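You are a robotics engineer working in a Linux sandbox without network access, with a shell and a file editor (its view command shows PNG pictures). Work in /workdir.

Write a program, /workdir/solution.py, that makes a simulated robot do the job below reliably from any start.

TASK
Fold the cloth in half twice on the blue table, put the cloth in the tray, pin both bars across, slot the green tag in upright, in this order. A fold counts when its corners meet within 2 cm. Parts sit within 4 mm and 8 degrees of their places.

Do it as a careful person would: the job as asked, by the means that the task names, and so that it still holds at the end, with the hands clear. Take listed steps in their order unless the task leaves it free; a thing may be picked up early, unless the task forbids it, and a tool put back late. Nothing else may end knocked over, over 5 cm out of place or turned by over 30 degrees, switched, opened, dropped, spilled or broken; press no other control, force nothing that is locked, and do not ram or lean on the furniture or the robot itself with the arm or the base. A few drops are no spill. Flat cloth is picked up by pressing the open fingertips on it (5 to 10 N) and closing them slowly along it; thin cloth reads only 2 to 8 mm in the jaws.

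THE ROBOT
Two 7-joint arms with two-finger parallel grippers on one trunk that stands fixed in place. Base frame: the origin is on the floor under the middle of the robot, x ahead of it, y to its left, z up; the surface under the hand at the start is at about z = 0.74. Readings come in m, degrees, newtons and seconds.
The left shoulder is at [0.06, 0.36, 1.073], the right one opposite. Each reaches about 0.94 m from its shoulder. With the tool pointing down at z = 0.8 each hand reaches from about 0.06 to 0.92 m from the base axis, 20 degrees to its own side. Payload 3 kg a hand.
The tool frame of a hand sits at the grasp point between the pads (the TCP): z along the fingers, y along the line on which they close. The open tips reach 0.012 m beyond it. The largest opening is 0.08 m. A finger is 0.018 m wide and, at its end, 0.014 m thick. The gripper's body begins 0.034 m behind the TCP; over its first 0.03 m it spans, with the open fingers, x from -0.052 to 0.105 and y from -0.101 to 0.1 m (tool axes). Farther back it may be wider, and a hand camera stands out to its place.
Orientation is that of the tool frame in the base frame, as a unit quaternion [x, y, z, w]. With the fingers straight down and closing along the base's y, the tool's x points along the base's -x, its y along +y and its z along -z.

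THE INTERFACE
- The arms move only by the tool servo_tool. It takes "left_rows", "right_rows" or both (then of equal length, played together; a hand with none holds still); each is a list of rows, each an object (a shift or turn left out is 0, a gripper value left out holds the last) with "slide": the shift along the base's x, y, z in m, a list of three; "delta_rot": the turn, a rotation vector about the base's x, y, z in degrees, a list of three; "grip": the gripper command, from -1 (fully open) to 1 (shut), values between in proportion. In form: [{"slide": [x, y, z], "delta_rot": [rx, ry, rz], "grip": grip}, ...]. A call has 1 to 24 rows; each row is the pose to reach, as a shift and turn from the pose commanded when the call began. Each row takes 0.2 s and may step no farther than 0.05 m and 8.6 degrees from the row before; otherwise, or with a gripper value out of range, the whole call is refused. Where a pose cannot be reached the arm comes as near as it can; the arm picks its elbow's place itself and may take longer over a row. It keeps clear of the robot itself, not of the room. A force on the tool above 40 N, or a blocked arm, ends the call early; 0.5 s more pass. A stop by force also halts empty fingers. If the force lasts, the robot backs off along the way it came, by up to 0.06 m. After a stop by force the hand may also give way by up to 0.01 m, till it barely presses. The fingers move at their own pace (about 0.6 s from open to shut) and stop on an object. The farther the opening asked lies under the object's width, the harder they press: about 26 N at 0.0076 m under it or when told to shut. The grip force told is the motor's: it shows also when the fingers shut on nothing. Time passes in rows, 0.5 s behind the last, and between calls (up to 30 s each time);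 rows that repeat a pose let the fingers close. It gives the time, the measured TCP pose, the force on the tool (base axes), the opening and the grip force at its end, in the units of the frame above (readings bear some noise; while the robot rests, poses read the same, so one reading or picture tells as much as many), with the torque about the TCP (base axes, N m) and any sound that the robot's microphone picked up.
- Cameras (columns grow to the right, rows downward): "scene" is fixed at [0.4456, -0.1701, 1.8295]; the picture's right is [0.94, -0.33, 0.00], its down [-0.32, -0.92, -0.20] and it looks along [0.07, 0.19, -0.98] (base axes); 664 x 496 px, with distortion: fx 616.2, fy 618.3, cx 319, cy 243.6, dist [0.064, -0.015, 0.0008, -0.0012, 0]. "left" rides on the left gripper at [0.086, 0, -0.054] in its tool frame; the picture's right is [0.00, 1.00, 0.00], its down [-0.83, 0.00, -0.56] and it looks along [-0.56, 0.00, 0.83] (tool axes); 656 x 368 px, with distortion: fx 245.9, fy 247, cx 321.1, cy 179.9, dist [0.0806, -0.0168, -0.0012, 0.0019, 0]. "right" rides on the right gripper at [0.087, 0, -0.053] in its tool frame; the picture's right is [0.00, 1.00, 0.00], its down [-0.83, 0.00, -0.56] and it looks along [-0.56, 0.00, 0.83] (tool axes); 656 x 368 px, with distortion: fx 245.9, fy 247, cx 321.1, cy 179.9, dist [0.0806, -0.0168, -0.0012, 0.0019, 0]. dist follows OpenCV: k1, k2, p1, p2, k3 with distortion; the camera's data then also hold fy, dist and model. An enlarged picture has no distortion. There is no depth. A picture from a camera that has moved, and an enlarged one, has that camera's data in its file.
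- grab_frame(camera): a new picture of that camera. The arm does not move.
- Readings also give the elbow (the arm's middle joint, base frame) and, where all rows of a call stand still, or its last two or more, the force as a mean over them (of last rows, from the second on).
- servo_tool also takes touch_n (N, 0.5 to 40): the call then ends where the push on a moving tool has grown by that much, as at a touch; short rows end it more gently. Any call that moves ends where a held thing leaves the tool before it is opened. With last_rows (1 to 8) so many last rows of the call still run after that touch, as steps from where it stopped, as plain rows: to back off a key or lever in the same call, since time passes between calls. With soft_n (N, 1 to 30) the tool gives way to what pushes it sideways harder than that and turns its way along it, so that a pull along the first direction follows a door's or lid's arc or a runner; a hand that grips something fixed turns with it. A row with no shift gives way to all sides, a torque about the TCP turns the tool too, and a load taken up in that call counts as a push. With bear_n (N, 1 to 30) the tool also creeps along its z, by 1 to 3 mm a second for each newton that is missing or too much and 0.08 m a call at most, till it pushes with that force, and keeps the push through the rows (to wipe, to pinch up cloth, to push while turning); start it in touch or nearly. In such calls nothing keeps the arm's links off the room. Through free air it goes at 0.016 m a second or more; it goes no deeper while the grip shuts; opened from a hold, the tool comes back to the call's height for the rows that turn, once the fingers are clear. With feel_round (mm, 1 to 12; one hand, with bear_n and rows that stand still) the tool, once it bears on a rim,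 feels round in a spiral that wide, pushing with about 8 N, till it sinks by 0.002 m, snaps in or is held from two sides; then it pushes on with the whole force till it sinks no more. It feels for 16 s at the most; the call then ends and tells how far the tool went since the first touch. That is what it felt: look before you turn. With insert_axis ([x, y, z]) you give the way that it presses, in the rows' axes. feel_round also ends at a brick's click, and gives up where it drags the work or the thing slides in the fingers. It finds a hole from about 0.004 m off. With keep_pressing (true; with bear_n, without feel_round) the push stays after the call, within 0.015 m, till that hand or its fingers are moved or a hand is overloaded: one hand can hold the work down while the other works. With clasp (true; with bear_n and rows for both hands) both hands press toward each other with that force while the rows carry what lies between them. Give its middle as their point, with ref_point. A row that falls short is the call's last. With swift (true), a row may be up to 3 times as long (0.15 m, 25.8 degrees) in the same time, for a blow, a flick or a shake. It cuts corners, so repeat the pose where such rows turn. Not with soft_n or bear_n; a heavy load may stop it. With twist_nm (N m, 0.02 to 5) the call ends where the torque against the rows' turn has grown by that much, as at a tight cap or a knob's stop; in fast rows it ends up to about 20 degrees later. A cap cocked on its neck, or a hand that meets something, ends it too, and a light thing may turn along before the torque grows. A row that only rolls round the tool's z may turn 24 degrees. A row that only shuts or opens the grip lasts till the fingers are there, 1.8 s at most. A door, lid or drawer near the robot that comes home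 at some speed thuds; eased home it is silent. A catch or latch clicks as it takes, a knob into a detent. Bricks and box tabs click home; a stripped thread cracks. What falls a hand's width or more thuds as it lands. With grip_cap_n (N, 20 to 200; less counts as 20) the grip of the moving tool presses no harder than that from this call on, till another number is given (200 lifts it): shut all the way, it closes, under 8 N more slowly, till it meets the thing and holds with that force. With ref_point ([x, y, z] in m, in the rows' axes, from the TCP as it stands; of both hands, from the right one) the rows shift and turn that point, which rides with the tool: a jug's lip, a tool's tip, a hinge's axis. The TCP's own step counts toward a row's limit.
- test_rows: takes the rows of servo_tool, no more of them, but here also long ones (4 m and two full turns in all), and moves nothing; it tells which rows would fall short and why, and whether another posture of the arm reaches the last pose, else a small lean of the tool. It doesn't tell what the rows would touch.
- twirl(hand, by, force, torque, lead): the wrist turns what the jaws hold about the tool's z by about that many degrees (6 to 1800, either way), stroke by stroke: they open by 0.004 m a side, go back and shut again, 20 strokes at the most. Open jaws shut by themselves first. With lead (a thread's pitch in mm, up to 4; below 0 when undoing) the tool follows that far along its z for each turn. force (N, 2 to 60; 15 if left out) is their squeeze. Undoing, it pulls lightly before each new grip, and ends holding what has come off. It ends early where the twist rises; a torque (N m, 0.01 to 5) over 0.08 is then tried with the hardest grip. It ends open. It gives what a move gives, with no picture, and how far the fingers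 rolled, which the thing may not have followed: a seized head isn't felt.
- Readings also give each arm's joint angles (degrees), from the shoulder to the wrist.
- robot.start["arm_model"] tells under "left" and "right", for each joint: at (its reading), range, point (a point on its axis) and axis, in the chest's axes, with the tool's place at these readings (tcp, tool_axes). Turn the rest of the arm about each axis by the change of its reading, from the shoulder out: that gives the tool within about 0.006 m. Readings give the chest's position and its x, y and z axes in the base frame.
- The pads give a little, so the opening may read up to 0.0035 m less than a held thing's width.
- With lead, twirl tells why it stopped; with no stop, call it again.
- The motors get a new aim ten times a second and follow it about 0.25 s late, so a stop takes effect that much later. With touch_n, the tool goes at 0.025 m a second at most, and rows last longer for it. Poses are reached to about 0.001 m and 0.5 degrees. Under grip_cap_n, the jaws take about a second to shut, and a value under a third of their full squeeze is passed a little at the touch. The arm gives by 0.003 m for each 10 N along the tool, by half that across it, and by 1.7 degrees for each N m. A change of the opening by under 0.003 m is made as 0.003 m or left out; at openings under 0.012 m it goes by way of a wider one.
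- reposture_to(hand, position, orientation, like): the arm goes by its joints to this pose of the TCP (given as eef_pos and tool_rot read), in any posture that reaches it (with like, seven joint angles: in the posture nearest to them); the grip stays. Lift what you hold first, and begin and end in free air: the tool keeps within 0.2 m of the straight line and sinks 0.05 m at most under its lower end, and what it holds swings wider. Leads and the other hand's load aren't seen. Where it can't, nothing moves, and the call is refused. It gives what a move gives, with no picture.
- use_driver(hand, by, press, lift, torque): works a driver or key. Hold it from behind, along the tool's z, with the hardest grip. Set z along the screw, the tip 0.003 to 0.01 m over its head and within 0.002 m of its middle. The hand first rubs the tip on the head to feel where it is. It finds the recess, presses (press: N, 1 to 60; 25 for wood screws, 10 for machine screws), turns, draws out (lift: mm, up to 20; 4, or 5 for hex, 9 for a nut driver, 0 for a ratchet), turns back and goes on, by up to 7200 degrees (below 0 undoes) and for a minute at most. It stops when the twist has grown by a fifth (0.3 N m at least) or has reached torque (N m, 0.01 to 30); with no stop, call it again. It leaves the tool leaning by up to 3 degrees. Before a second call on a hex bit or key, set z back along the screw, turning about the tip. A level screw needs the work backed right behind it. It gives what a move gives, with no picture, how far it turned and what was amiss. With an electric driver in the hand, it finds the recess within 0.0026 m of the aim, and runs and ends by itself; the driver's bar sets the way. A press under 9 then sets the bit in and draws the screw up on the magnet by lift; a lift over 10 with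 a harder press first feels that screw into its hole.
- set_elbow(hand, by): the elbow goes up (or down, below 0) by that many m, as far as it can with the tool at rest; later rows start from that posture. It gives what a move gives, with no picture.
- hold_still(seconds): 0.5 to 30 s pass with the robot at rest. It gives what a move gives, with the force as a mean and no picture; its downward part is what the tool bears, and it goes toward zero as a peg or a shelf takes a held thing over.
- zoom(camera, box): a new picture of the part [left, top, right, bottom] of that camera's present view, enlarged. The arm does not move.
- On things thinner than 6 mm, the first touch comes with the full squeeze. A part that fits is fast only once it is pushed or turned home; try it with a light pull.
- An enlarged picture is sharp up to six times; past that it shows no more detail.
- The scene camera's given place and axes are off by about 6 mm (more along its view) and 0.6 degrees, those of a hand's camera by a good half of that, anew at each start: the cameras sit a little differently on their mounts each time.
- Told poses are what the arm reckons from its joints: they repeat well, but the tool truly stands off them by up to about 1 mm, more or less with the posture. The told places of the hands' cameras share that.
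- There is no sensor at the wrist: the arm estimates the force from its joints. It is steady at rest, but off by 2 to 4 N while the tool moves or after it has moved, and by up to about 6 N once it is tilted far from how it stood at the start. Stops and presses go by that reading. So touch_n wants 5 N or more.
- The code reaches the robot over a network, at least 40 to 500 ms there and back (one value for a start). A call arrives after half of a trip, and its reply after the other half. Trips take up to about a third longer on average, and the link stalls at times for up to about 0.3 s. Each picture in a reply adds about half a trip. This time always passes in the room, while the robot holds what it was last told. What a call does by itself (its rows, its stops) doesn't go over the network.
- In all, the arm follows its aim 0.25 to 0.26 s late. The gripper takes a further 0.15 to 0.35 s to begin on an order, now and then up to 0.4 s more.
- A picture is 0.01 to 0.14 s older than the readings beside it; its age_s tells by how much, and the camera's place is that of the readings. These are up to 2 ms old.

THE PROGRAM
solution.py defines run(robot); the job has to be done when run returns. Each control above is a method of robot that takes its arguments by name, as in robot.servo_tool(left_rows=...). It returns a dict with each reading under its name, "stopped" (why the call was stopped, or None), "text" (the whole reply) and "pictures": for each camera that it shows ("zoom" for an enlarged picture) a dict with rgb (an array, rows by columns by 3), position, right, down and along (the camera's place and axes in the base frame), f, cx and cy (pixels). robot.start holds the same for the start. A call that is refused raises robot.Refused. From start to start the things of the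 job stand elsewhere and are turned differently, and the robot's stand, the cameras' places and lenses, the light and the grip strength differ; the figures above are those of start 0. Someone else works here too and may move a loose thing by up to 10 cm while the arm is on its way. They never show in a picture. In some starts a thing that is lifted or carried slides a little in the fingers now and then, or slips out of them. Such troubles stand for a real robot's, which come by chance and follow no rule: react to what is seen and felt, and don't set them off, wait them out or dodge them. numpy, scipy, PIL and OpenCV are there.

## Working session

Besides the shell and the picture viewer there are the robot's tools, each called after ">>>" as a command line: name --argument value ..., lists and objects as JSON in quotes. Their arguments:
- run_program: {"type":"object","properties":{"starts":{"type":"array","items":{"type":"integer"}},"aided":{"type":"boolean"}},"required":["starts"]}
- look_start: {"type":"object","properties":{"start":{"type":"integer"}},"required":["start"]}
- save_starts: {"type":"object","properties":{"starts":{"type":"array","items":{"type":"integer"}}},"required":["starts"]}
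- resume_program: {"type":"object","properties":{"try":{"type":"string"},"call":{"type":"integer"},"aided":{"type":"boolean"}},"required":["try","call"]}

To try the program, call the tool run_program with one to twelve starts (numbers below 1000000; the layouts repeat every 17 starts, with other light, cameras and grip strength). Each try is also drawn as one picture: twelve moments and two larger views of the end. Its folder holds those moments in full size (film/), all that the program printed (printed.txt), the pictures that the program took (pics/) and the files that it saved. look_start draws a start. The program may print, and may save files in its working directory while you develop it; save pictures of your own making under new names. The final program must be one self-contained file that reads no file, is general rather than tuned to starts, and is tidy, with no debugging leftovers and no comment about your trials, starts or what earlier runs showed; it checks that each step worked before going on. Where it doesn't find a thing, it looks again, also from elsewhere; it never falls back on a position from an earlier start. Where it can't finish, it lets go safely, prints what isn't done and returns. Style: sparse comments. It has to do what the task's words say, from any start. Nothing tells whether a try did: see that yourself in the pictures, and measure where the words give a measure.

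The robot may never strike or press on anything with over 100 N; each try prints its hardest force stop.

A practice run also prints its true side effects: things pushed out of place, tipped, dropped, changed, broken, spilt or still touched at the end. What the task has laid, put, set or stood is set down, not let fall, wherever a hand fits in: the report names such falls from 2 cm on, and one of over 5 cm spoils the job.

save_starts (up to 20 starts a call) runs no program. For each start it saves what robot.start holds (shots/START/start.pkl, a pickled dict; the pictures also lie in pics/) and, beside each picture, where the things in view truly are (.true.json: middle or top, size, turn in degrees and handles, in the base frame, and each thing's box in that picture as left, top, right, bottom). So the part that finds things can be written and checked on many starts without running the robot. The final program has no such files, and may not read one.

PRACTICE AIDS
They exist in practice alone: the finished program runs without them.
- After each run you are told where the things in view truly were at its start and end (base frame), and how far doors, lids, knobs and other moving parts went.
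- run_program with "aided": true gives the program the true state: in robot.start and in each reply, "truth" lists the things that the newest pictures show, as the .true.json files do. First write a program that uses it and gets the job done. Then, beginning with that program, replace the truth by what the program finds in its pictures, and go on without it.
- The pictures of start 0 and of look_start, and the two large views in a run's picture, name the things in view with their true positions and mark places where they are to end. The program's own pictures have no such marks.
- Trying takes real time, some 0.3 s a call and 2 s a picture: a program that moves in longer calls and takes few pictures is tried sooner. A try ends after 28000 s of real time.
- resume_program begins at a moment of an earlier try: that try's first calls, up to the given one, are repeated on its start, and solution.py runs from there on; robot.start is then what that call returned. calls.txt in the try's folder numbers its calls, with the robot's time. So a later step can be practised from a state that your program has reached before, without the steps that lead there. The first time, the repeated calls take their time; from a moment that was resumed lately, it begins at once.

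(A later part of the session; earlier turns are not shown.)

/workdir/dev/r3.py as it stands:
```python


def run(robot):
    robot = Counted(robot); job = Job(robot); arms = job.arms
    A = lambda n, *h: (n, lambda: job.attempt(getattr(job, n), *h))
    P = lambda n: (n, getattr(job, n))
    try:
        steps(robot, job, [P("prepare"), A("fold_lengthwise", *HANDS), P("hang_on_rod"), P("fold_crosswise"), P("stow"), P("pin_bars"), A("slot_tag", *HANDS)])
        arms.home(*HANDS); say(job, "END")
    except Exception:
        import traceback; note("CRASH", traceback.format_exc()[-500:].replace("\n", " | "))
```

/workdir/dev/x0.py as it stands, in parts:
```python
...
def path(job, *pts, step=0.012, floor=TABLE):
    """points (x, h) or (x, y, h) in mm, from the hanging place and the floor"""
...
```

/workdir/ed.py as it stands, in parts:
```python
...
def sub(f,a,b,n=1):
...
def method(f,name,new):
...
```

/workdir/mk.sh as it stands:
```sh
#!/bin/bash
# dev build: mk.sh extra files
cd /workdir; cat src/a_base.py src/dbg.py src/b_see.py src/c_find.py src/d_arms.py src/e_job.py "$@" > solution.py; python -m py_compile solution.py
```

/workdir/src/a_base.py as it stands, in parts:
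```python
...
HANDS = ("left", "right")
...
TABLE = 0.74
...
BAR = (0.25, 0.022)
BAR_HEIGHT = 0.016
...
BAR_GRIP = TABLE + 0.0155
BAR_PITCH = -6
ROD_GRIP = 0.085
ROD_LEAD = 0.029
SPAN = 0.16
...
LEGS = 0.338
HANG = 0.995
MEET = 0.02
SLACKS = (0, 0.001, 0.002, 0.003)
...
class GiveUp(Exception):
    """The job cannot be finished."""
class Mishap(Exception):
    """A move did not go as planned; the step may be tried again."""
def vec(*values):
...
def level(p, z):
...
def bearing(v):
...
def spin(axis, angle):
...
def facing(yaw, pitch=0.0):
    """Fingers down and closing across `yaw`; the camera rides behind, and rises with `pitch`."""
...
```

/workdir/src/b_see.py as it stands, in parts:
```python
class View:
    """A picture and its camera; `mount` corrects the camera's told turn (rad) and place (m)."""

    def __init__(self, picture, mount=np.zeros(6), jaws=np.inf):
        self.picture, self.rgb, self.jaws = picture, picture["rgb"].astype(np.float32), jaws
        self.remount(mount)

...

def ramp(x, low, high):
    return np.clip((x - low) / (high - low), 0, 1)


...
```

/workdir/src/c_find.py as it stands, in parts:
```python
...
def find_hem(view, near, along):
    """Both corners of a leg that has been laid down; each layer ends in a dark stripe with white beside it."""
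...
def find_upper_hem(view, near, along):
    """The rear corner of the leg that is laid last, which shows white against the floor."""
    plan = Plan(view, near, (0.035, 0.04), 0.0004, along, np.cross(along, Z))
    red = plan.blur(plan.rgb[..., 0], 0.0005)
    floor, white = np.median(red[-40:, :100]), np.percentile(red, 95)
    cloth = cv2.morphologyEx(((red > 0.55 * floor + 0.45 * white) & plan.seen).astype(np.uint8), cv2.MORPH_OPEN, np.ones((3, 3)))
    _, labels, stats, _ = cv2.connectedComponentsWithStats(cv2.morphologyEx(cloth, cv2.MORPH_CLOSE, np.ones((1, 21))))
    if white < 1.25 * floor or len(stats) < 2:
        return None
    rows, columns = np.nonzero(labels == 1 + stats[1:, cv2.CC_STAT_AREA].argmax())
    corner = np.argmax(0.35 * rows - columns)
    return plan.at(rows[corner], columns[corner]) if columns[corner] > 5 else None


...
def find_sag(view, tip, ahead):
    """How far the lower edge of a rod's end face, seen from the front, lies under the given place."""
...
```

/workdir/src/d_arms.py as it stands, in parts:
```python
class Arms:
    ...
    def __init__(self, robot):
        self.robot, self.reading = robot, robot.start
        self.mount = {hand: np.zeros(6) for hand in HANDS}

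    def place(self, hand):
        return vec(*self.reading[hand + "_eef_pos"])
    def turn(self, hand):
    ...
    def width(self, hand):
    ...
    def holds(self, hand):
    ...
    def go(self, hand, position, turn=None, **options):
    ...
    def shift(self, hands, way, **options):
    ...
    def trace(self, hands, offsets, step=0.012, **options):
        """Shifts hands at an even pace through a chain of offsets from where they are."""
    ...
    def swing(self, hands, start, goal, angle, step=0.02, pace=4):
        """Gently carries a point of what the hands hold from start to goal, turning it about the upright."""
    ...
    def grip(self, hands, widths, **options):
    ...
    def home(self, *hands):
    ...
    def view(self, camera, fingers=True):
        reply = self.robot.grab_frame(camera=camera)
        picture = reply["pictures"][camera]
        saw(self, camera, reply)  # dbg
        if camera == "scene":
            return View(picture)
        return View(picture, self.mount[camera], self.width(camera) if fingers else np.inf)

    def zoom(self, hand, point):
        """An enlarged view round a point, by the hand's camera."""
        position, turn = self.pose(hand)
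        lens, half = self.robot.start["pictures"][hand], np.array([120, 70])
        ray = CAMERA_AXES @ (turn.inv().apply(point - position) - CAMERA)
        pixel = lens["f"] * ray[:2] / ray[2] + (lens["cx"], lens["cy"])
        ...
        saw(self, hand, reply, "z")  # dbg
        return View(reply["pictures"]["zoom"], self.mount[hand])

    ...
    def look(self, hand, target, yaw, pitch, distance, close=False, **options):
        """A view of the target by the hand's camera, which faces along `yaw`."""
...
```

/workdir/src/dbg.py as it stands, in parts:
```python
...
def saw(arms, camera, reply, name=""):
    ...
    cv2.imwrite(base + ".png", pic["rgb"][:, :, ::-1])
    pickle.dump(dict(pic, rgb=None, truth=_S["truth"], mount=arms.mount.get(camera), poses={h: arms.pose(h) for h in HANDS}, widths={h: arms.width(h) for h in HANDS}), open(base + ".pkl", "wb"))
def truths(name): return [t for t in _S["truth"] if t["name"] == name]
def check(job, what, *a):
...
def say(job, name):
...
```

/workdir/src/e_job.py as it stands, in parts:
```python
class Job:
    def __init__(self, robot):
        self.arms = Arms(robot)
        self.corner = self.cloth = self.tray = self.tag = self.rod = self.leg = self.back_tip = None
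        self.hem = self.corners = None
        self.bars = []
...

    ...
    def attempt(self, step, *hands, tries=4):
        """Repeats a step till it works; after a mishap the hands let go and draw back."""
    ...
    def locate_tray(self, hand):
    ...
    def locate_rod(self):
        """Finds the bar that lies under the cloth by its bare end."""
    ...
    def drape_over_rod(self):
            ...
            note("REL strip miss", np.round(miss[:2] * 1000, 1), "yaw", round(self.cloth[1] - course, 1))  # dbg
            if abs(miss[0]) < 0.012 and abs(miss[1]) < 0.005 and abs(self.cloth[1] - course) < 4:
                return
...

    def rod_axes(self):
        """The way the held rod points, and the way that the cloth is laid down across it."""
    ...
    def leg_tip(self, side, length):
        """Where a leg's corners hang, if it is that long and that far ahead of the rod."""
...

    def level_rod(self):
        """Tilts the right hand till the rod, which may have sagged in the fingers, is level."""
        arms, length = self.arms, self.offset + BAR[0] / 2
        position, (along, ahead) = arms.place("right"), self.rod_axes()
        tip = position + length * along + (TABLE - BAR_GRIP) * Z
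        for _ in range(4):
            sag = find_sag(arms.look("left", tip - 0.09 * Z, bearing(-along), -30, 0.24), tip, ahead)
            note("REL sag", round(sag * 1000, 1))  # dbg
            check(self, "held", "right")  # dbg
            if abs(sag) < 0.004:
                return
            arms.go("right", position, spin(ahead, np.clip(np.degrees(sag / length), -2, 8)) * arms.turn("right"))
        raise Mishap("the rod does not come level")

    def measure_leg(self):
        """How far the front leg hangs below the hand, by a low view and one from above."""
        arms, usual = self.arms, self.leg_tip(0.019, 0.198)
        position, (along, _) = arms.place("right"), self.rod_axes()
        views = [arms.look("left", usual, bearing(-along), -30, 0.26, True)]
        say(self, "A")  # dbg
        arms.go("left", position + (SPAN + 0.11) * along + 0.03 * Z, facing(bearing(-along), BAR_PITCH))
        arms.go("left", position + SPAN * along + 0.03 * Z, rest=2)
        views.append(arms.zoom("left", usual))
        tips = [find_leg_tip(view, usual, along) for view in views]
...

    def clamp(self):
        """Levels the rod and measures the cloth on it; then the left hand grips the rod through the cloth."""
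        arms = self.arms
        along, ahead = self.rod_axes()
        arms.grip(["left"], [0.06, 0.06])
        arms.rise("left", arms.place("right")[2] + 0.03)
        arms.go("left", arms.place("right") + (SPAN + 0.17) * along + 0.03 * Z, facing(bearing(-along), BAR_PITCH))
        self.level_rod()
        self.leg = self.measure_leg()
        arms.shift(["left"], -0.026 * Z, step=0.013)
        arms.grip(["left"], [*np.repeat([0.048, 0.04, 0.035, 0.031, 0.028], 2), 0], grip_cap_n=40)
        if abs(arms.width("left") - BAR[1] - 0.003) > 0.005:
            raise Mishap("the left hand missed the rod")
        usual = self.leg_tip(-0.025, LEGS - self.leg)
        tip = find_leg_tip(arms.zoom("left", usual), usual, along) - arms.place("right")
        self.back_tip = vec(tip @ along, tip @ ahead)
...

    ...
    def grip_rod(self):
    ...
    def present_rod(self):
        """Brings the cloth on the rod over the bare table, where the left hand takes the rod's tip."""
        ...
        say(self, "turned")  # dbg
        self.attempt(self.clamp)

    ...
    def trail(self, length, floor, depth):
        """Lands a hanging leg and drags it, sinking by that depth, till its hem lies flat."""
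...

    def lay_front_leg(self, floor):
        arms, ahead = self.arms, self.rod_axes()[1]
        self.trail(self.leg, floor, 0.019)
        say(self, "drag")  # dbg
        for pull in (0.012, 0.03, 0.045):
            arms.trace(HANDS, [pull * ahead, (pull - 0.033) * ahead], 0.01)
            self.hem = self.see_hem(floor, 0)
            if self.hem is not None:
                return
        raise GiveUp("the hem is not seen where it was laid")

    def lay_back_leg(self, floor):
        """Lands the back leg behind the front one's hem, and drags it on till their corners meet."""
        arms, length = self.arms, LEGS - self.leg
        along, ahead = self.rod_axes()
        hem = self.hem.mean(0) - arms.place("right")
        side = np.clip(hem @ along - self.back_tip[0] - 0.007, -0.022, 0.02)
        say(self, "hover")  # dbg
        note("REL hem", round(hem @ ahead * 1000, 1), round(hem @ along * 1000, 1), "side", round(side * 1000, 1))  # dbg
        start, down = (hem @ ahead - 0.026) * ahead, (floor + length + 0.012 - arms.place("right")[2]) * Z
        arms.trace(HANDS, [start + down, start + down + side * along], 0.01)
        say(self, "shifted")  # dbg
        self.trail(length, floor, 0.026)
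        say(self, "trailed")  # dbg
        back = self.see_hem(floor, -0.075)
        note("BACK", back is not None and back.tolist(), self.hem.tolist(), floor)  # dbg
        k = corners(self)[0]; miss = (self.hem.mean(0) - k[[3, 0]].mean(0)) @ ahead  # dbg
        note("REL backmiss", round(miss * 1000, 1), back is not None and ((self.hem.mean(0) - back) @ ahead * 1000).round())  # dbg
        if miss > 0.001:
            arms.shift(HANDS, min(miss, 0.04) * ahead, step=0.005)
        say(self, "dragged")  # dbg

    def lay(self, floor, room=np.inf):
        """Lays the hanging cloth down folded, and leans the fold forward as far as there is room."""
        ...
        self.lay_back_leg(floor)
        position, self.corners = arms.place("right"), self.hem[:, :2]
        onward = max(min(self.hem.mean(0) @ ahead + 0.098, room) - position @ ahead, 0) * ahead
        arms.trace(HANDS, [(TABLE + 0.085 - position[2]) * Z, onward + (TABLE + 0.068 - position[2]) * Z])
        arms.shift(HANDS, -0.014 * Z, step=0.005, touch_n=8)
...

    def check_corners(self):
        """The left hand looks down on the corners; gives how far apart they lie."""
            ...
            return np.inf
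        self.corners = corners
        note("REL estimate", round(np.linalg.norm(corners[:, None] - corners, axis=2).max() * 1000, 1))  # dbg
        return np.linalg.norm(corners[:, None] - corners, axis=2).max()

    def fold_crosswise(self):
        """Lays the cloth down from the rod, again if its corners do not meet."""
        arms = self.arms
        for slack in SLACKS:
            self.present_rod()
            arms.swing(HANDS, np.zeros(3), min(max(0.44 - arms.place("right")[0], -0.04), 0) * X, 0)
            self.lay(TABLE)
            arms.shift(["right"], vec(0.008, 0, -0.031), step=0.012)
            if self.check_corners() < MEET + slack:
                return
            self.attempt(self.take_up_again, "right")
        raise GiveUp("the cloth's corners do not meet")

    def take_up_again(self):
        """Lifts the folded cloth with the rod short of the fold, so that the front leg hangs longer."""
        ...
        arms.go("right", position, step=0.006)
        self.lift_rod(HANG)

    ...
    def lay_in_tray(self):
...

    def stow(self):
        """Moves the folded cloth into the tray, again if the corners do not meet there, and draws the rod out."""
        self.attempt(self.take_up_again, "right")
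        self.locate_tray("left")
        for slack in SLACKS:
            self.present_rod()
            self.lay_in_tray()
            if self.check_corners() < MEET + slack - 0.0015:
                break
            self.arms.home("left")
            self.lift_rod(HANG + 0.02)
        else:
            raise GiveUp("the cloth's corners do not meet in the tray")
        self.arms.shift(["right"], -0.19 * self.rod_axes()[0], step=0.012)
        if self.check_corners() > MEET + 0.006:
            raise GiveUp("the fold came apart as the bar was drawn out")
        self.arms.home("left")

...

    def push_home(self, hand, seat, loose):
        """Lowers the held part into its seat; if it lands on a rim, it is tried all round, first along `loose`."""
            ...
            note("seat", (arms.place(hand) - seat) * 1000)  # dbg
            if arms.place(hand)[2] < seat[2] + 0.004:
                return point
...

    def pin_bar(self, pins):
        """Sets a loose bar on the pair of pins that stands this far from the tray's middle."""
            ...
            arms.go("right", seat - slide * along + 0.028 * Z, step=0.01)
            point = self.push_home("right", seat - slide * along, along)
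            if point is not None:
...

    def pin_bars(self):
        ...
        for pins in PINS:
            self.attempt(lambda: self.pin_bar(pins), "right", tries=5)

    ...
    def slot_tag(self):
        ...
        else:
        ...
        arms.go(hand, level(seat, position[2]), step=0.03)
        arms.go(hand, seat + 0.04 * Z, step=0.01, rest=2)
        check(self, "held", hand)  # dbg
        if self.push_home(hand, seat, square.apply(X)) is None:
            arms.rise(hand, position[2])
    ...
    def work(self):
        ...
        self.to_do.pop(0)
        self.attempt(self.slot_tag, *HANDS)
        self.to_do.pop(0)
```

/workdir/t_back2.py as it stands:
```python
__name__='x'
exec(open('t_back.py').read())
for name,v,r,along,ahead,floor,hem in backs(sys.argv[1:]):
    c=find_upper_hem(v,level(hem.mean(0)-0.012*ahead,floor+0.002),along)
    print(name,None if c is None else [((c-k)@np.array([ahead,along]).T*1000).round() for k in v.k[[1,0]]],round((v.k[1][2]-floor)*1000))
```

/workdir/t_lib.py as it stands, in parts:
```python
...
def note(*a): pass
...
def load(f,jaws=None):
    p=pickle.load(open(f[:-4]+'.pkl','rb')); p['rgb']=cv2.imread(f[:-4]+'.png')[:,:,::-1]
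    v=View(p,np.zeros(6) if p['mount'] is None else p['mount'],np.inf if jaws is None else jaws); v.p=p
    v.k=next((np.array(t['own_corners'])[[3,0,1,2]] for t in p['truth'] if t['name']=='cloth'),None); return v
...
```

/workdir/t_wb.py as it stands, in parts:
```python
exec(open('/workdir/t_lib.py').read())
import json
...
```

View /workdir/view/a.png

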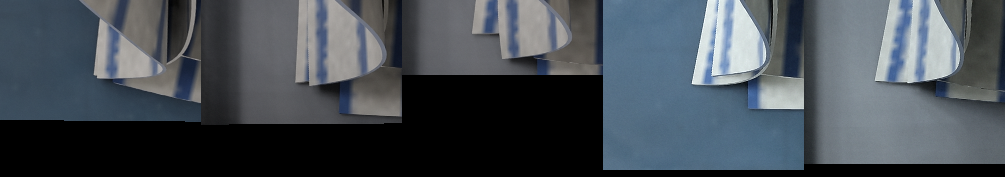

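```bash
cd /workdir; python3 - <<'E'
from ed import *
sub(F,"floor, white = np.median(red[-40:, :100]), np.percentile(red, 95)","floor, white = np.percentile((red * plan.seen)[:100, :65], 75), np.percentile(red, 95)")
# white balance
sub(S,'''    def __init__(self, picture, mount=np.zeros(6), jaws=np.inf):
        self.picture, self.rgb, self.jaws = picture, picture["rgb"].astype(np.float32), jaws
''','''    def __init__(self, picture, gains, mount=np.zeros(6), jaws=np.inf):
        self.picture, self.rgb, self.jaws = picture, (picture["rgb"] * gains).astype(np.float32), jaws
''')
sub(S,'''def ramp(x, low, high):''','''def white_balance(rgb):
    """The gains that take a camera's colour cast out of the palest things in its picture."""
    white = np.median(rgb[rgb[..., 2] >= np.percentile(rgb[..., 2], 97)], axis=0) + 1
    return np.clip(white[1] / white, 0.85, 1.15)


def ramp(x, low, high):''')
sub(A,'''        self.mount = {hand: np.zeros(6) for hand in HANDS}
''','''        self.mount = {hand: np.zeros(6) for hand in HANDS}
        self.gains = {camera: white_balance(picture["rgb"]) for camera, picture in robot.start["pictures"].items()}
''')
sub(A,'''            return View(picture)
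        return View(picture, self.mount[camera],''','''            return View(picture, self.gains[camera])
        return View(picture, self.gains[camera], self.mount[camera],''')
sub(A,'View(reply["pictures"]["zoom"], self.mount[hand])','View(reply["pictures"]["zoom"], self.gains[hand], self.mount[hand])')
sub(D,'mount=arms.mount.get(camera),','mount=arms.mount.get(camera), gains=arms.gains[camera],')
sub('/workdir/t_lib.py',"v=View(p,np.zeros(6)","v=View(p,p['gains'] if 'gains' in p else white_balance(cv2.imread(os.path.dirname(f)+'/pics/000_%s.png'%dict(s='scene',l='left',r='right')[os.path.basename(f)[4]])[:,:,::-1]),np.zeros(6)")
sub(B,"ROD_LEAD = 0.029","ROD_LEAD = 0.025")
sub(J,"self.leg = self.back_tip = None\n        self.hem = self.corners = None","self.leg = self.hem = None")
sub(J,"abs(miss[1]) < 0.005","abs(miss[1]) < 0.007")
method(J,'level_rod','''
    def level_rod(self):
        """Tilts the right hand till the rod, which may have sagged in the fingers, is level."""
        arms, length = self.arms, self.offset + BAR[0] / 2
        position, (along, ahead) = arms.place("right"), self.rod_axes()
        tip = position + length * along + (TABLE - BAR_GRIP) * Z
        arms.grip(["left"], [0.06, 0.06])
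        arms.rise("left", position[2] + 0.03)
        arms.go("left", position + (SPAN + 0.17) * along + 0.04 * Z, facing(bearing(-along), BAR_PITCH))
        for _ in range(4):
            sag = find_sag(arms.look("left", tip - 0.09 * Z, bearing(-along), -30, 0.24), tip, ahead)
            note("REL sag", round(sag * 1000, 1))  # dbg
            check(self, "held", "right")  # dbg
            if abs(sag) < 0.004:
                return
            arms.go("right", position, spin(ahead, np.clip(np.degrees(sag / length), -2, 8)) * arms.turn("right"))
        raise Mishap("the rod does not come level")

    def reach_over_rod(self):
        arms, position, along = self.arms, self.arms.place("right"), self.rod_axes()[0]
        arms.go("left", position + (SPAN + 0.11) * along + 0.03 * Z, facing(bearing(-along), BAR_PITCH))
        arms.go("left", position + SPAN * along + 0.03 * Z, rest=2)
''')
sub(J,'''        arms.go("left", position + (SPAN + 0.11) * along + 0.03 * Z, facing(bearing(-along), BAR_PITCH))
        arms.go("left", position + SPAN * along + 0.03 * Z, rest=2)
        views.append''','''        self.reach_over_rod()
        views.append''')
method(J,'clamp','''
    def clamp(self):
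        """The left hand grips the rod through the cloth, so that the cloth cannot slide on it."""
        arms = self.arms
        arms.shift(["left"], -0.026 * Z, step=0.013)
        arms.grip(["left"], [*np.repeat([0.048, 0.04, 0.035, 0.031, 0.028], 2), 0], grip_cap_n=40)
        if abs(arms.width("left") - BAR[1] - 0.003) > 0.005:
            raise Mishap("the left hand missed the rod")
        say(self, "C")  # dbg

    def measure_and_clamp(self):
        self.level_rod()
        self.leg = self.measure_leg()
        self.clamp()
''')
sub(J,"self.attempt(self.clamp)","self.attempt(self.measure_and_clamp)")
method(J,'see_hem','')
method(J,'lay_front_leg','''
    def lay_front_leg(self, floor):
        arms, (along, ahead) = self.arms, self.rod_axes()
        self.trail(self.leg, floor, 0.019)
        say(self, "drag")  # dbg
        for pull in (0.012, 0.03, 0.045):
            arms.trace(HANDS, [pull * ahead, (pull - 0.033) * ahead], 0.01)
            near = level(self.leg_tip(0, 0), floor + 0.001)
            self.hem = find_hem(arms.zoom("left", near), near, along)
            if self.hem is not None:
                return
        raise GiveUp("the hem is not seen where it was laid")
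''')
method(J,'lay_back_leg','''
    def lay_back_leg(self, floor):
        """Lands the back leg behind the front one's hem, and drags it on till their corners meet."""
        arms, length, goal = self.arms, LEGS - self.leg, self.hem.mean(0)
        along, ahead = self.rod_axes()
        say(self, "hover")  # dbg
        note("REL hem", ((self.hem - arms.place("right")) @ np.array([ahead, along]).T * 1000).round().tolist())  # dbg
        start = ((goal - arms.place("right")) @ ahead - 0.026) * ahead
        arms.trace(HANDS, [start + (floor + length + 0.012 - arms.place("right")[2]) * Z], 0.01)
        self.trail(length, floor, 0.026)
        for slack in (0.004, 0):
            say(self, "trailed")  # dbg
            corner = find_upper_hem(arms.zoom("left", goal), goal - 0.012 * ahead, along)
            miss = 0.015 * ahead * (slack > 0) if corner is None else goal - corner
            note("BACK", self.hem.tolist(), floor)  # dbg
            note("REL backmiss", corner is not None, (miss @ np.array([ahead, along]).T * 1000).round())  # dbg
            if miss @ ahead < 0.003 and abs(miss @ along) < 0.003:
                break
            arms.shift(HANDS, np.clip(miss @ ahead + slack, 0, 0.04) * ahead + np.clip(miss @ along, -0.012, 0.012) * along,
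                       step=0.005, rest=1)
        say(self, "dragged")  # dbg
''')
sub(J,'''        position, self.corners = arms.place("right"), self.hem[:, :2]
        onward = max(min(self.hem.mean(0) @ ahead + 0.098, room) - position @ ahead, 0) * ahead
''','''        position, reach = arms.place("right"), LEGS - self.leg - 0.046
        onward = max(min(self.hem.mean(0) @ ahead + reach, room) - position @ ahead, 0) * ahead
''')
sub(J,"        self.corners = corners\n","")
method(J,'fold_crosswise','''
    def fold_crosswise(self):
        """Lays the cloth down from the rod, again if its corners do not meet."""
        arms = self.arms
        self.present_rod()
        for slack in SLACKS:
            arms.swing(HANDS, np.zeros(3), (self.corner[0] + 0.09 - arms.place("right")[0]) * X, 0)
            self.lay(TABLE)
            arms.shift(["right"], vec(0.008, 0, -0.031), step=0.012)
            if self.check_corners() < MEET + slack:
                return
            self.attempt(self.take_up, *HANDS)
        raise GiveUp("the cloth's corners do not meet")
''')
sub(J,'''arms.swing(HANDS, np.zeros(3), (self.corner[0] + 0.09 - arms.place("right")[0]) * X, 0)''','''arms.swing(HANDS, np.zeros(3), (max(self.corner[0] + 0.05, min(self.corner[0] + 0.09, 0.44)) - arms.place("right")[0]) * X, 0)''')
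method(J,'take_up_again','''
    def take_up(self):
        """Raises the rod till the folded cloth hangs slack from it, clamps it again and lifts it off."""
        arms = self.arms
        if not arms.holds("right"):
            self.locate_rod()
            self.grip_rod()
        position, (along, ahead) = arms.place("right"), self.rod_axes()
        self.rod = level(position + self.offset * along, TABLE + BAR_HEIGHT), bearing(along)
        arms.go("left", level(position + (SPAN + 0.17) * along, 0.92), facing(bearing(-along), BAR_PITCH))
        back, floor = ((self.hem.mean(0) - position) @ ahead + 0.05) * ahead, (self.hem[0][2] - position[2]) * Z
        arms.trace(["right"], [floor + 0.06 * Z, back + floor + (LEGS - self.leg - 0.04) * Z])
        say(self, "raised")  # dbg
        self.level_rod()
        self.reach_over_rod()
        self.clamp()
        rise = (HANG + 0.02 - arms.place("right")[2]) * Z
        arms.trace(HANDS, [0.3 * rise - 0.03 * ahead, rise - 0.05 * ahead])
        say(self, "lifted")  # dbg
''')
method(J,'lift_rod','')
method(J,'stow','''
    def stow(self):
        """Moves the folded cloth into the tray, again if the corners do not meet there, and draws the rod out."""
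        self.locate_tray("left")
        for slack in SLACKS:
            self.attempt(self.take_up, *HANDS)
            self.lay_in_tray()
            if self.check_corners() < MEET + slack - 0.0015:
                break
        else:
            raise GiveUp("the cloth's corners do not meet in the tray")
        self.arms.shift(["right"], -0.19 * self.rod_axes()[0], step=0.012)
        if self.check_corners() > MEET + 0.006:
            raise GiveUp("the fold came apart as the bar was drawn out")
        self.arms.home("left")
''')
sub(J,"def push_home(self, hand, seat, loose):","def push_home(self, hand, seat, loose, play):")
sub(J,"if arms.place(hand)[2] < seat[2] + 0.004:","if arms.place(hand)[2] < seat[2] + play:")
sub(J,'self.push_home("right", seat - slide * along, along)','self.push_home("right", seat - slide * along, along, 0.004)')
sub(J,'self.push_home(hand, seat, square.apply(X))','self.push_home(hand, seat, square.apply(X), 0.025)')
sub(J,'arms.go(hand, seat + 0.04 * Z, step=0.01, rest=2)','arms.go(hand, seat + 0.055 * Z, step=0.01, rest=2)')
sub(J,"self.attempt(self.slot_tag, *HANDS)","self.attempt(self.slot_tag, *HANDS, tries=7)")
sub(J,'self.attempt(lambda: self.pin_bar(pins), "right", tries=5)','self.attempt(lambda: self.pin_bar(pins), "right", tries=7)')
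sub('/workdir/dev/r3.py','A = lambda n, *h: (n, lambda: job.attempt(getattr(job, n), *h))','A = lambda n, *h: (n, lambda: job.attempt(getattr(job, n), *h, tries=7))')
E
python3 t_back2.py 100_start9; ./mk.sh dev/r3.py
```

```text
start93 026_lz [array([ 0., -0.]), array([-2., -2.])] 1
start93 035_lz [array([ 0., -1.]), array([-7., -3.])] 1
start93 044_lz [array([-0., -1.]), array([-13., -11.])] 1
start94 026_lz [array([2., 0.]), array([-6.,  4.])] 1
start94 034_lz [array([ 1., -0.]), array([-14.,   2.])] 1
start94 041_lz [array([ 0., -1.]), array([-13.,   2.])] 1
start95 024_lz [array([1., 2.]), array([-4.,  4.])] 1
start95 033_lz [array([2., 1.]), array([-2.,  3.])] 1
start95 041_lz [array([2., 0.]), array([-3., -1.])] 1
```

>>> run_program --starts '[92,111,112,113,114,115]' --aided true

```text
start 92: the program ran to its end; ended at 380 s after 214 calls; force stops 0; side effects: ks bar is still touched; ticking is still touched; picture: runs/101_start92/film.png
truly, at the start (base frame, m): cloth middle [0.512, -0.065, 0.741], its own corners [[0.366, 0.113, 0.741], [0.389, -0.246, 0.742], [0.649, -0.238, 0.741], [0.626, 0.12, 0.741]], 100% lying open; blue table top [0.649, 0.365, 0.74], turned -90.0 degrees; tray top [0.545, 0.265, 0.744], turned -90.0 degrees; keeper bar middle [0.821, -0.1, 0.748], turned -89.0 degrees; keeper bar middle [0.696, -0.148, 0.748], turned -88.0 degrees; green tag middle [0.705, 0.08, 0.78], turned -90.0 degrees; tray middle [0.539, 0.265, 0.767], turned -90.0 degrees; red tag middle [0.765, 0.08, 0.78], turned -90.0 degrees; leaflet middle [0.843, 0.375, 0.873], turned -90.0 degrees; label roll middle [0.898, -0.23, 0.76], turned 90.0 degrees; label roll middle [0.89, -0.155, 0.76], turned 90.0 degrees; swatch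 pad middle [0.6, 0.465, 0.752], turned -180.0 degrees; label roll middle [0.898, -0.08, 0.76], turned 90.0 degrees
truly, at the end (base frame, m): cloth middle [0.451, 0.022, 0.905], its own corners [[0.419, 0.089, 0.951], [0.458, 0.078, 0.747], [0.454, 0.068, 0.741], [0.409, 0.079, 0.973]], 10% lying open; blue table top [0.649, 0.365, 0.74], turned -90.0 degrees; tray top [0.545, 0.265, 0.744], turned -90.0 degrees; keeper bar middle [0.821, -0.1, 0.748], turned -89.0 degrees; keeper bar middle [0.444, -0.04, 1.007], turned -90.0 degrees; green tag middle [0.705, 0.08, 0.78], turned -90.0 degrees; tray middle [0.539, 0.265, 0.767], turned -90.0 degrees; red tag middle [0.765, 0.08, 0.78], turned -90.0 degrees
truly, parts that move: brown mailer right inner wall turns from 90 (shut) to 0 (open) degrees: 0 at the start, 0 to 0 on the way, 0 at the end; brown mailer right front ear turns from 90 (shut) to 0 (open) degrees: -0 at the start, -0 to -0 on the way, -0 at the end; brown mailer right wall top turns from 90 (shut) to 0 (open) degrees: 0 at the start, 0 to 0 on the way, 0 at the end; brown mailer right outer wall turns from 90 (shut) to 0 (open) degrees: 0 at the start, 0 to 0 on the way, 0 at the end; brown mailer right back ear turns from 90 (shut) to 0 (open) degrees: 0 at the start, 0 to 0 on the way, 0 at the end; brown mailer front wall turns from 90 (shut) to 0 (open) degrees: 0 at the start, 0 to 0 on the way, 0 at the end

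start 111: the program ran to its end; ended at 518 s after 296 calls; force stops 0; side effects: none; picture: runs/101_start111/film.png
truly, at the start (base frame, m): cloth middle [0.566, -0.136, 0.741], its own corners [[0.44, 0.057, 0.741], [0.424, -0.303, 0.742], [0.683, -0.323, 0.741], [0.699, 0.036, 0.741]], 100% lying open; blue table top [0.699, 0.315, 0.74], turned -90.0 degrees; tray top [0.595, 0.215, 0.744], turned -90.0 degrees; keeper bar middle [0.76, -0.179, 0.748], turned -87.0 degrees; keeper bar middle [0.876, -0.097, 0.748], turned -90.0 degrees; green tag middle [0.755, 0.03, 0.78], turned -90.0 degrees; tray middle [0.589, 0.215, 0.767], turned -90.0 degrees; swatch pad middle [0.65, 0.415, 0.752], turned -180.0 degrees; binding roll middle [0.51, 0.415, 0.756], turned 90.0 degrees; leaflet middle [0.893, 0.325, 0.873], turned -90.0 degrees; red tag middle [0.815, 0.03, 0.78], turned -90.0 degrees; brown mailer right inner wall middle [0.57, 0.514, 0.741], turned to 0.0 degrees (shut 90.0, open 0.0); brown mailer right wall top middle [0.57, 0.545, 0.741], turned to 0.0 degrees (shut 90.0, open 0.0)
truly, at the end (base frame, m): cloth middle [0.617, 0.226, 0.752], its own corners [[0.551, 0.297, 0.747], [0.548, 0.281, 0.746], [0.556, 0.29, 0.745], [0.559, 0.285, 0.75]], 21% lying open; blue table top [0.699, 0.315, 0.74], turned -90.0 degrees; tray top [0.595, 0.215, 0.744], turned -90.0 degrees; keeper bar middle [0.546, 0.215, 0.783], turned -90.0 degrees; keeper bar middle [0.645, 0.214, 0.783], turned -90.0 degrees; green tag middle [0.459, 0.216, 0.779], turned -90.0 degrees; binding roll middle [0.51, 0.415, 0.756], turned 90.0 degrees; brown mailer right front ear middle [0.478, 0.582, 0.741], turned to -0.0 degrees (shut 90.0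, open 0.0); brown mailer right inner wall middle [0.57, 0.514, 0.741], turned to 0.0 degrees (shut 90.0, open 0.0); brown mailer right wall top middle [0.57, 0.545, 0.741], turned to 0.0 degrees (shut 90.0, open 0.0); brown mailer right outer wall middle [0.57, 0.578, 0.741], turned to 0.0 degrees (shut 90.0, open 0.0); blue t-shirt middle [0.514, -0.744, 0.786], its own corners (two of the hem, then the upper outer ends) [[0.612, -0.786, 0.742], [0.58, -0.768, 0.741], [0.611, -0.704, 0.77], [0.61, -0.718, 0.744]], the middle of its top edge [0.455, -0.723, 0.819], 13% lying open; brown mailer front wall middle [0.477, 0.71, 0.741], turned to 0.0 degrees (shut 90.0, open 0.0); swatch pad middle [0.65, 0.415, 0.752], turned -180.0 degrees; brown mailer right back ear middle [0.662, 0.582, 0.741], turned to 0.0 degrees (shut 90.0, open 0.0); brown mailer middle [0.57, 0.71, 0.741], turned -90.0 degrees
truly, parts that move: brown mailer right inner wall turns from 90 (shut) to 0 (open) degrees: 0 at the start, 0 to 0 on the way, 0 at the end; brown mailer right wall top turns from 90 (shut) to 0 (open) degrees: 0 at the start, 0 to 0 on the way, 0 at the end; brown mailer right front ear turns from 90 (shut) to 0 (open) degrees: -0 at the start, -0 to -0 on the way, -0 at the end; brown mailer right outer wall turns from 90 (shut) to 0 (open) degrees: 0 at the start, 0 to 0 on the way, 0 at the end; brown mailer front wall turns from 90 (shut) to 0 (open) degrees: 0 at the start, 0 to 0 on the way, 0 at the end; brown mailer right back ear turns from 90 (shut) to 0 (open) degrees: 0 at the start, 0 to 0 on the way, 0 at the end; brown mailer back wall turns from 90 (shut) to 0 (open) degrees: -0 at the start, -0 to -0 on the way, -0 at the end

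start 112: the program ran to its end; ended at 458 s after 249 calls; force stops 0; side effects: ks bar is still touched; picture: runs/101_start112/film.png
truly, at the start (base frame, m): cloth middle [0.568, -0.076, 0.741], its own corners [[0.424, 0.103, 0.741], [0.443, -0.256, 0.742], [0.703, -0.251, 0.741], [0.684, 0.108, 0.741]], 100% lying open; blue table top [0.699, 0.365, 0.74], turned -90.0 degrees; tray top [0.595, 0.265, 0.744], turned -90.0 degrees; keeper bar middle [0.739, -0.153, 0.748], turned -88.0 degrees; keeper bar middle [0.849, -0.006, 0.748], turned -92.0 degrees; green tag middle [0.755, 0.08, 0.78], turned -90.0 degrees; tray middle [0.589, 0.265, 0.767], turned -90.0 degrees; binding roll middle [0.51, 0.465, 0.756], turned 90.0 degrees; swatch pad middle [0.65, 0.465, 0.752], turned -180.0 degrees; red tag middle [0.815, 0.08, 0.78], turned -90.0 degrees; leaflet middle [0.893, 0.375, 0.873], turned -90.0 degrees; brown mailer right inner wall middle [0.57, 0.563, 0.741], turned to 0.0 degrees (shut 90.0, open 0.0); brown mailer right wall top middle [0.57, 0.595, 0.741], turned to 0.0 degrees (shut 90.0, open 0.0)
truly, at the end (base frame, m): cloth middle [0.594, 0.298, 0.761], its own corners [[0.566, 0.36, 0.747], [0.503, 0.326, 0.748], [0.514, 0.359, 0.745], [0.567, 0.36, 0.748]], 22% lying open; blue table top [0.699, 0.365, 0.74], turned -90.0 degrees; tray top [0.595, 0.265, 0.744], turned -90.0 degrees; keeper bar middle [0.607, 0.233, 0.782], turned -90.0 degrees; keeper bar middle [0.849, -0.006, 0.748], turned -92.0 degrees; green tag middle [0.755, 0.08, 0.78], turned -90.0 degrees; tray middle [0.589, 0.265, 0.767], turned -90.0 degrees; binding roll middle [0.51, 0.465, 0.756], turned 90.0 degrees; swatch pad middle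 [0.65, 0.465, 0.752], turned -180.0 degrees; red tag middle [0.815, 0.08, 0.78], turned -90.0 degrees; brown mailer right inner wall middle [0.57, 0.563, 0.741], turned to 0.0 degrees (shut 90.0, open 0.0); brown mailer right wall top middle [0.57, 0.595, 0.741], turned to 0.0 degrees (shut 90.0, open 0.0); brown mailer right outer wall middle [0.57, 0.627, 0.741], turned to 0.0 degrees (shut 90.0, open 0.0); brown mailer right back ear middle [0.662, 0.632, 0.741], turned to 0.0 degrees (shut 90.0, open 0.0); leaflet middle [0.893, 0.375, 0.873], turned -90.0 degrees; label roll middle [0.94, -0.005, 0.76], turned 90.0 degrees
truly, parts that move: brown mailer right inner wall turns from 90 (shut) to 0 (open) degrees: 0 at the start, 0 to 0 on the way, 0 at the end; brown mailer right wall top turns from 90 (shut) to 0 (open) degrees: 0 at the start, 0 to 0 on the way, 0 at the end; brown mailer right outer wall turns from 90 (shut) to 0 (open) degrees: 0 at the start, 0 to 0 on the way, 0 at the end; brown mailer right back ear turns from 90 (shut) to 0 (open) degrees: 0 at the start, 0 to 0 on the way, 0 at the end; brown mailer right front ear turns from 90 (shut) to 0 (open) degrees: -0 at the start, -0 to -0 on the way, -0 at the end; brown mailer front wall turns from 90 (shut) to 0 (open) degrees: 0 at the start, 0 to 0 on the way, 0 at the end; brown mailer right lid wing turns from 90 (shut) to 0 (open) degrees: 0 at the start, 0 to 0 on the way, 0 at the end

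start 113: the program ran to its end; ended at 428 s after 237 calls; force stops 0; side effects: ks bar is still touched; picture: runs/101_start113/film.png
truly, at the start (base frame, m): cloth middle [0.546, -0.108, 0.741], its own corners [[0.408, 0.076, 0.741], [0.415, -0.284, 0.742], [0.675, -0.287, 0.741], [0.668, 0.072, 0.741]], 100% lying open; blue table top [0.699, 0.365, 0.74], turned -90.0 degrees; tray top [0.595, 0.265, 0.744], turned -90.0 degrees; keeper bar middle [0.747, -0.086, 0.748], turned -95.0 degrees; keeper bar middle [0.883, -0.171, 0.748], turned 90.0 degrees; green tag middle [0.755, 0.08, 0.78], turned -90.0 degrees; tray middle [0.589, 0.265, 0.767], turned -90.0 degrees; binding roll middle [0.51, 0.465, 0.756], turned 90.0 degrees; swatch pad middle [0.65, 0.465, 0.752], turned -180.0 degrees; red tag middle [0.815, 0.08, 0.78], turned -90.0 degrees; leaflet middle [0.893, 0.375, 0.873], turned -90.0 degrees
truly, at the end (base frame, m): cloth middle [0.586, 0.298, 0.761], its own corners [[0.54, 0.351, 0.749], [0.503, 0.336, 0.748], [0.509, 0.355, 0.745], [0.537, 0.35, 0.75]], 22% lying open; blue table top [0.699, 0.365, 0.74], turned -90.0 degrees; tray top [0.595, 0.265, 0.744], turned -90.0 degrees; keeper bar middle [0.603, 0.233, 0.786], turned -90.0 degrees; keeper bar middle [0.883, -0.171, 0.748], turned 90.0 degrees; green tag middle [0.755, 0.08, 0.78], turned -90.0 degrees; tray middle [0.589, 0.265, 0.767], turned -90.0 degrees; swatch pad middle [0.65, 0.465, 0.752], turned -180.0 degrees; red tag middle [0.815, 0.08, 0.78], turned -90.0 degrees; brown mailer right inner wall middle [0.57, 0.564, 0.741], turned to 0.0 degrees (shut 90.0, open 0.0); brown mailer right outer wall middle [0.57, 0.628, 0.741], turned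 to 0.0 degrees (shut 90.0, open 0.0); brown mailer right front ear middle [0.478, 0.632, 0.741], turned to -0.0 degrees (shut 90.0, open 0.0); brown mailer right back ear middle [0.662, 0.632, 0.741], turned to 0.0 degrees (shut 90.0, open 0.0); leaflet middle [0.893, 0.375, 0.873], turned -90.0 degrees; label roll middle [0.94, -0.005, 0.76], turned 90.0 degrees; brown mailer right lid wing middle [0.756, 0.647, 0.741], turned to 0.0 degrees (shut 90.0, open 0.0)
truly, parts that move: brown mailer right front ear turns from 90 (shut) to 0 (open) degrees: -0 at the start, -0 to -0 on the way, -0 at the end; brown mailer right inner wall turns from 90 (shut) to 0 (open) degrees: 0 at the start, 0 to 0 on the way, 0 at the end; brown mailer right wall top turns from 90 (shut) to 0 (open) degrees: 0 at the start, 0 to 0 on the way, 0 at the end; brown mailer right outer wall turns from 90 (shut) to 0 (open) degrees: 0 at the start, 0 to 0 on the way, 0 at the end; brown mailer front wall turns from 90 (shut) to 0 (open) degrees: 0 at the start, 0 to 0 on the way, 0 at the end; brown mailer right back ear turns from 90 (shut) to 0 (open) degrees: 0 at the start, 0 to 0 on the way, 0 at the end; brown mailer right lid wing turns from 90 (shut) to 0 (open) degrees: 0 at the start, 0 to 0 on the way, 0 at the end

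start 114: the program ran to its end; ended at 638 s after 360 calls; force stops 0; side effects: none; picture: runs/101_start114/film.png
truly, at the start (base frame, m): cloth middle [0.523, -0.094, 0.741], its own corners [[0.38, 0.086, 0.741], [0.397, -0.273, 0.742], [0.657, -0.269, 0.741], [0.64, 0.089, 0.741]], 100% lying open; blue table top [0.649, 0.365, 0.74], turned -90.0 degrees; tray top [0.545, 0.265, 0.744], turned -90.0 degrees; keeper bar middle [0.699, -0.15, 0.748], turned -96.0 degrees; keeper bar middle [0.804, -0.018, 0.748], turned -91.0 degrees; green tag middle [0.705, 0.08, 0.78], turned -90.0 degrees; tray middle [0.539, 0.265, 0.767], turned -90.0 degrees; binding roll middle [0.46, 0.465, 0.756], turned 90.0 degrees; swatch pad middle [0.6, 0.465, 0.752], turned -180.0 degrees; brown mailer right inner wall middle [0.52, 0.564, 0.741], turned to 0.0 degrees (shut 90.0, open 0.0); leaflet middle [0.843, 0.375, 0.873], turned -90.0 degrees; red tag middle [0.765, 0.08, 0.78], turned -90.0 degrees; brown mailer right wall top middle [0.52, 0.595, 0.741], turned to 0.0 degrees (shut 90.0, open 0.0); label roll middle [0.89, -0.155, 0.76], turned 90.0 degrees; brown mailer right outer wall middle [0.52, 0.628, 0.741], turned to 0.0 degrees (shut 90.0, open 0.0); label roll middle [0.898, -0.23, 0.76], turned 90.0 degrees
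truly, at the end (base frame, m): cloth middle [0.544, 0.295, 0.758], its own corners [[0.499, 0.364, 0.746], [0.455, 0.318, 0.748], [0.465, 0.337, 0.745], [0.5, 0.352, 0.747]], 22% lying open; blue table top [0.649, 0.365, 0.74], turned -90.0 degrees; tray top [0.545, 0.265, 0.744], turned -90.0 degrees; keeper bar middle [0.494, 0.264, 0.783], turned -90.0 degrees; keeper bar middle [0.594, 0.264, 0.783], turned -90.0 degrees; green tag middle [0.409, 0.266, 0.779], turned -90.0 degrees; binding roll middle [0.46, 0.465, 0.756], turned 90.0 degrees; brown mailer right inner wall middle [0.52, 0.564, 0.741], turned to 0.0 degrees (shut 90.0, open 0.0); blue t-shirt middle [0.464, -0.694, 0.786], its own corners (two of the hem, then the upper outer ends) [[0.562, -0.736, 0.742], [0.53, -0.718, 0.741], [0.561, -0.654, 0.77], [0.56, -0.668, 0.744]], the middle of its top edge [0.405, -0.673, 0.819], 13% lying open; brown mailer right front ear middle [0.428, 0.632, 0.741], turned to -0.0 degrees (shut 90.0, open 0.0); brown mailer right wall top middle [0.52, 0.595, 0.741], turned to 0.0 degrees (shut 90.0, open 0.0); brown mailer right outer wall middle [0.52, 0.628, 0.741], turned to 0.0 degrees (shut 90.0, open 0.0); swatch pad middle [0.6, 0.465, 0.752], turned -180.0 degrees; brown mailer right back ear middle [0.612, 0.632, 0.741], turned to 0.0 degrees (shut 90.0, open 0.0); brown mailer front wall middle [0.427, 0.76, 0.741], turned to 0.0 degrees (shut 90.0, open 0.0); tray middle [0.539, 0.265, 0.767], turned -90.0 degrees
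truly, parts that move: brown mailer right inner wall turns from 90 (shut) to 0 (open) degrees: 0 at the start, 0 to 0 on the way, 0 at the end; brown mailer right wall top turns from 90 (shut) to 0 (open) degrees: 0 at the start, 0 to 0 on the way, 0 at the end; brown mailer right outer wall turns from 90 (shut) to 0 (open) degrees: 0 at the start, 0 to 0 on the way, 0 at the end; brown mailer right front ear turns from 90 (shut) to 0 (open) degrees: -0 at the start, -0 to -0 on the way, -0 at the end; brown mailer right back ear turns from 90 (shut) to 0 (open) degrees: 0 at the start, 0 to 0 on the way, 0 at the end; brown mailer front wall turns from 90 (shut) to 0 (open) degrees: 0 at the start, 0 to 0 on the way, 0 at the end; brown mailer right lid wing turns from 90 (shut) to 0 (open) degrees: 0 at the start, 0 to 0 on the way, 0 at the end

start 115: the program ran to its end; ended at 433 s after 235 calls; force stops 0; side effects: ks bar is still touched; picture: runs/101_start115/film.png
truly, at the start (base frame, m): cloth middle [0.51, -0.157, 0.741], its own corners [[0.377, 0.031, 0.741], [0.375, -0.329, 0.742], [0.635, -0.339, 0.741], [0.637, 0.02, 0.741]], 100% lying open; blue table top [0.649, 0.315, 0.74], turned -90.0 degrees; tray top [0.545, 0.215, 0.744], turned -90.0 degrees; keeper bar middle [0.697, -0.198, 0.748], turned -94.0 degrees; keeper bar middle [0.748, -0.159, 0.748], turned -92.0 degrees; green tag middle [0.705, 0.03, 0.78], turned -90.0 degrees; tray middle [0.539, 0.215, 0.767], turned -90.0 degrees; red tag middle [0.765, 0.03, 0.78], turned -90.0 degrees; leaflet middle [0.843, 0.325, 0.873], turned -90.0 degrees; swatch pad middle [0.6, 0.415, 0.752], turned -180.0 degrees
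truly, at the end (base frame, m): cloth middle [0.549, 0.224, 0.759], its own corners [[0.493, 0.288, 0.749], [0.472, 0.274, 0.748], [0.469, 0.28, 0.745], [0.508, 0.292, 0.751]], 22% lying open; blue table top [0.649, 0.315, 0.74], turned -90.0 degrees; tray top [0.545, 0.215, 0.744], turned -90.0 degrees; keeper bar middle [0.568, 0.163, 0.786], turned -91.0 degrees; keeper bar middle [0.748, -0.159, 0.748], turned -92.0 degrees; green tag middle [0.705, 0.03, 0.78], turned -90.0 degrees; tray middle [0.539, 0.215, 0.767], turned -90.0 degrees; red tag middle [0.765, 0.03, 0.78], turned -90.0 degrees; swatch pad middle [0.6, 0.415, 0.752], turned -180.0 degrees; brown mailer right inner wall middle [0.52, 0.514, 0.741], turned to 0.0 degrees (shut 90.0, open 0.0); brown mailer right wall top middle [0.52, 0.545, 0.741], turned to 0.0 degrees (shut 90.0, open 0.0); brown mailer right outer wall middle [0.52, 0.578, 0.741], turned to 0.0 degrees (shut 90.0, open 0.0); label roll middle [0.89, -0.055, 0.76], turned 90.0 degrees; brown mailer right back ear middle [0.612, 0.582, 0.741], turned to 0.0 degrees (shut 90.0, open 0.0); leaflet middle [0.843, 0.325, 0.873], turned -90.0 degrees; label roll middle [0.898, -0.13, 0.76], turned 90.0 degrees
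truly, parts that move: brown mailer right inner wall turns from 90 (shut) to 0 (open) degrees: 0 at the start, 0 to 0 on the way, 0 at the end; brown mailer right wall top turns from 90 (shut) to 0 (open) degrees: 0 at the start, 0 to 0 on the way, 0 at the end; brown mailer right outer wall turns from 90 (shut) to 0 (open) degrees: 0 at the start, 0 to 0 on the way, 0 at the end; brown mailer right back ear turns from 90 (shut) to 0 (open) degrees: 0 at the start, 0 to 0 on the way, 0 at the end; brown mailer back wall turns from 90 (shut) to 0 (open) degrees: -0 at the start, -0 to -0 on the way, -0 at the end; brown mailer right lid wing turns from 90 (shut) to 0 (open) degrees: 0 at the start, 0 to 0 on the way, 0 at the end; brown mailer right front ear turns from 90 (shut) to 0 (open) degrees: -0 at the start, -0 to -0 on the way, -0 at the end; brown mailer front wall turns from 90 (shut) to 0 (open) degrees: 0 at the start, 0 to 0 on the way, 0 at the end
```

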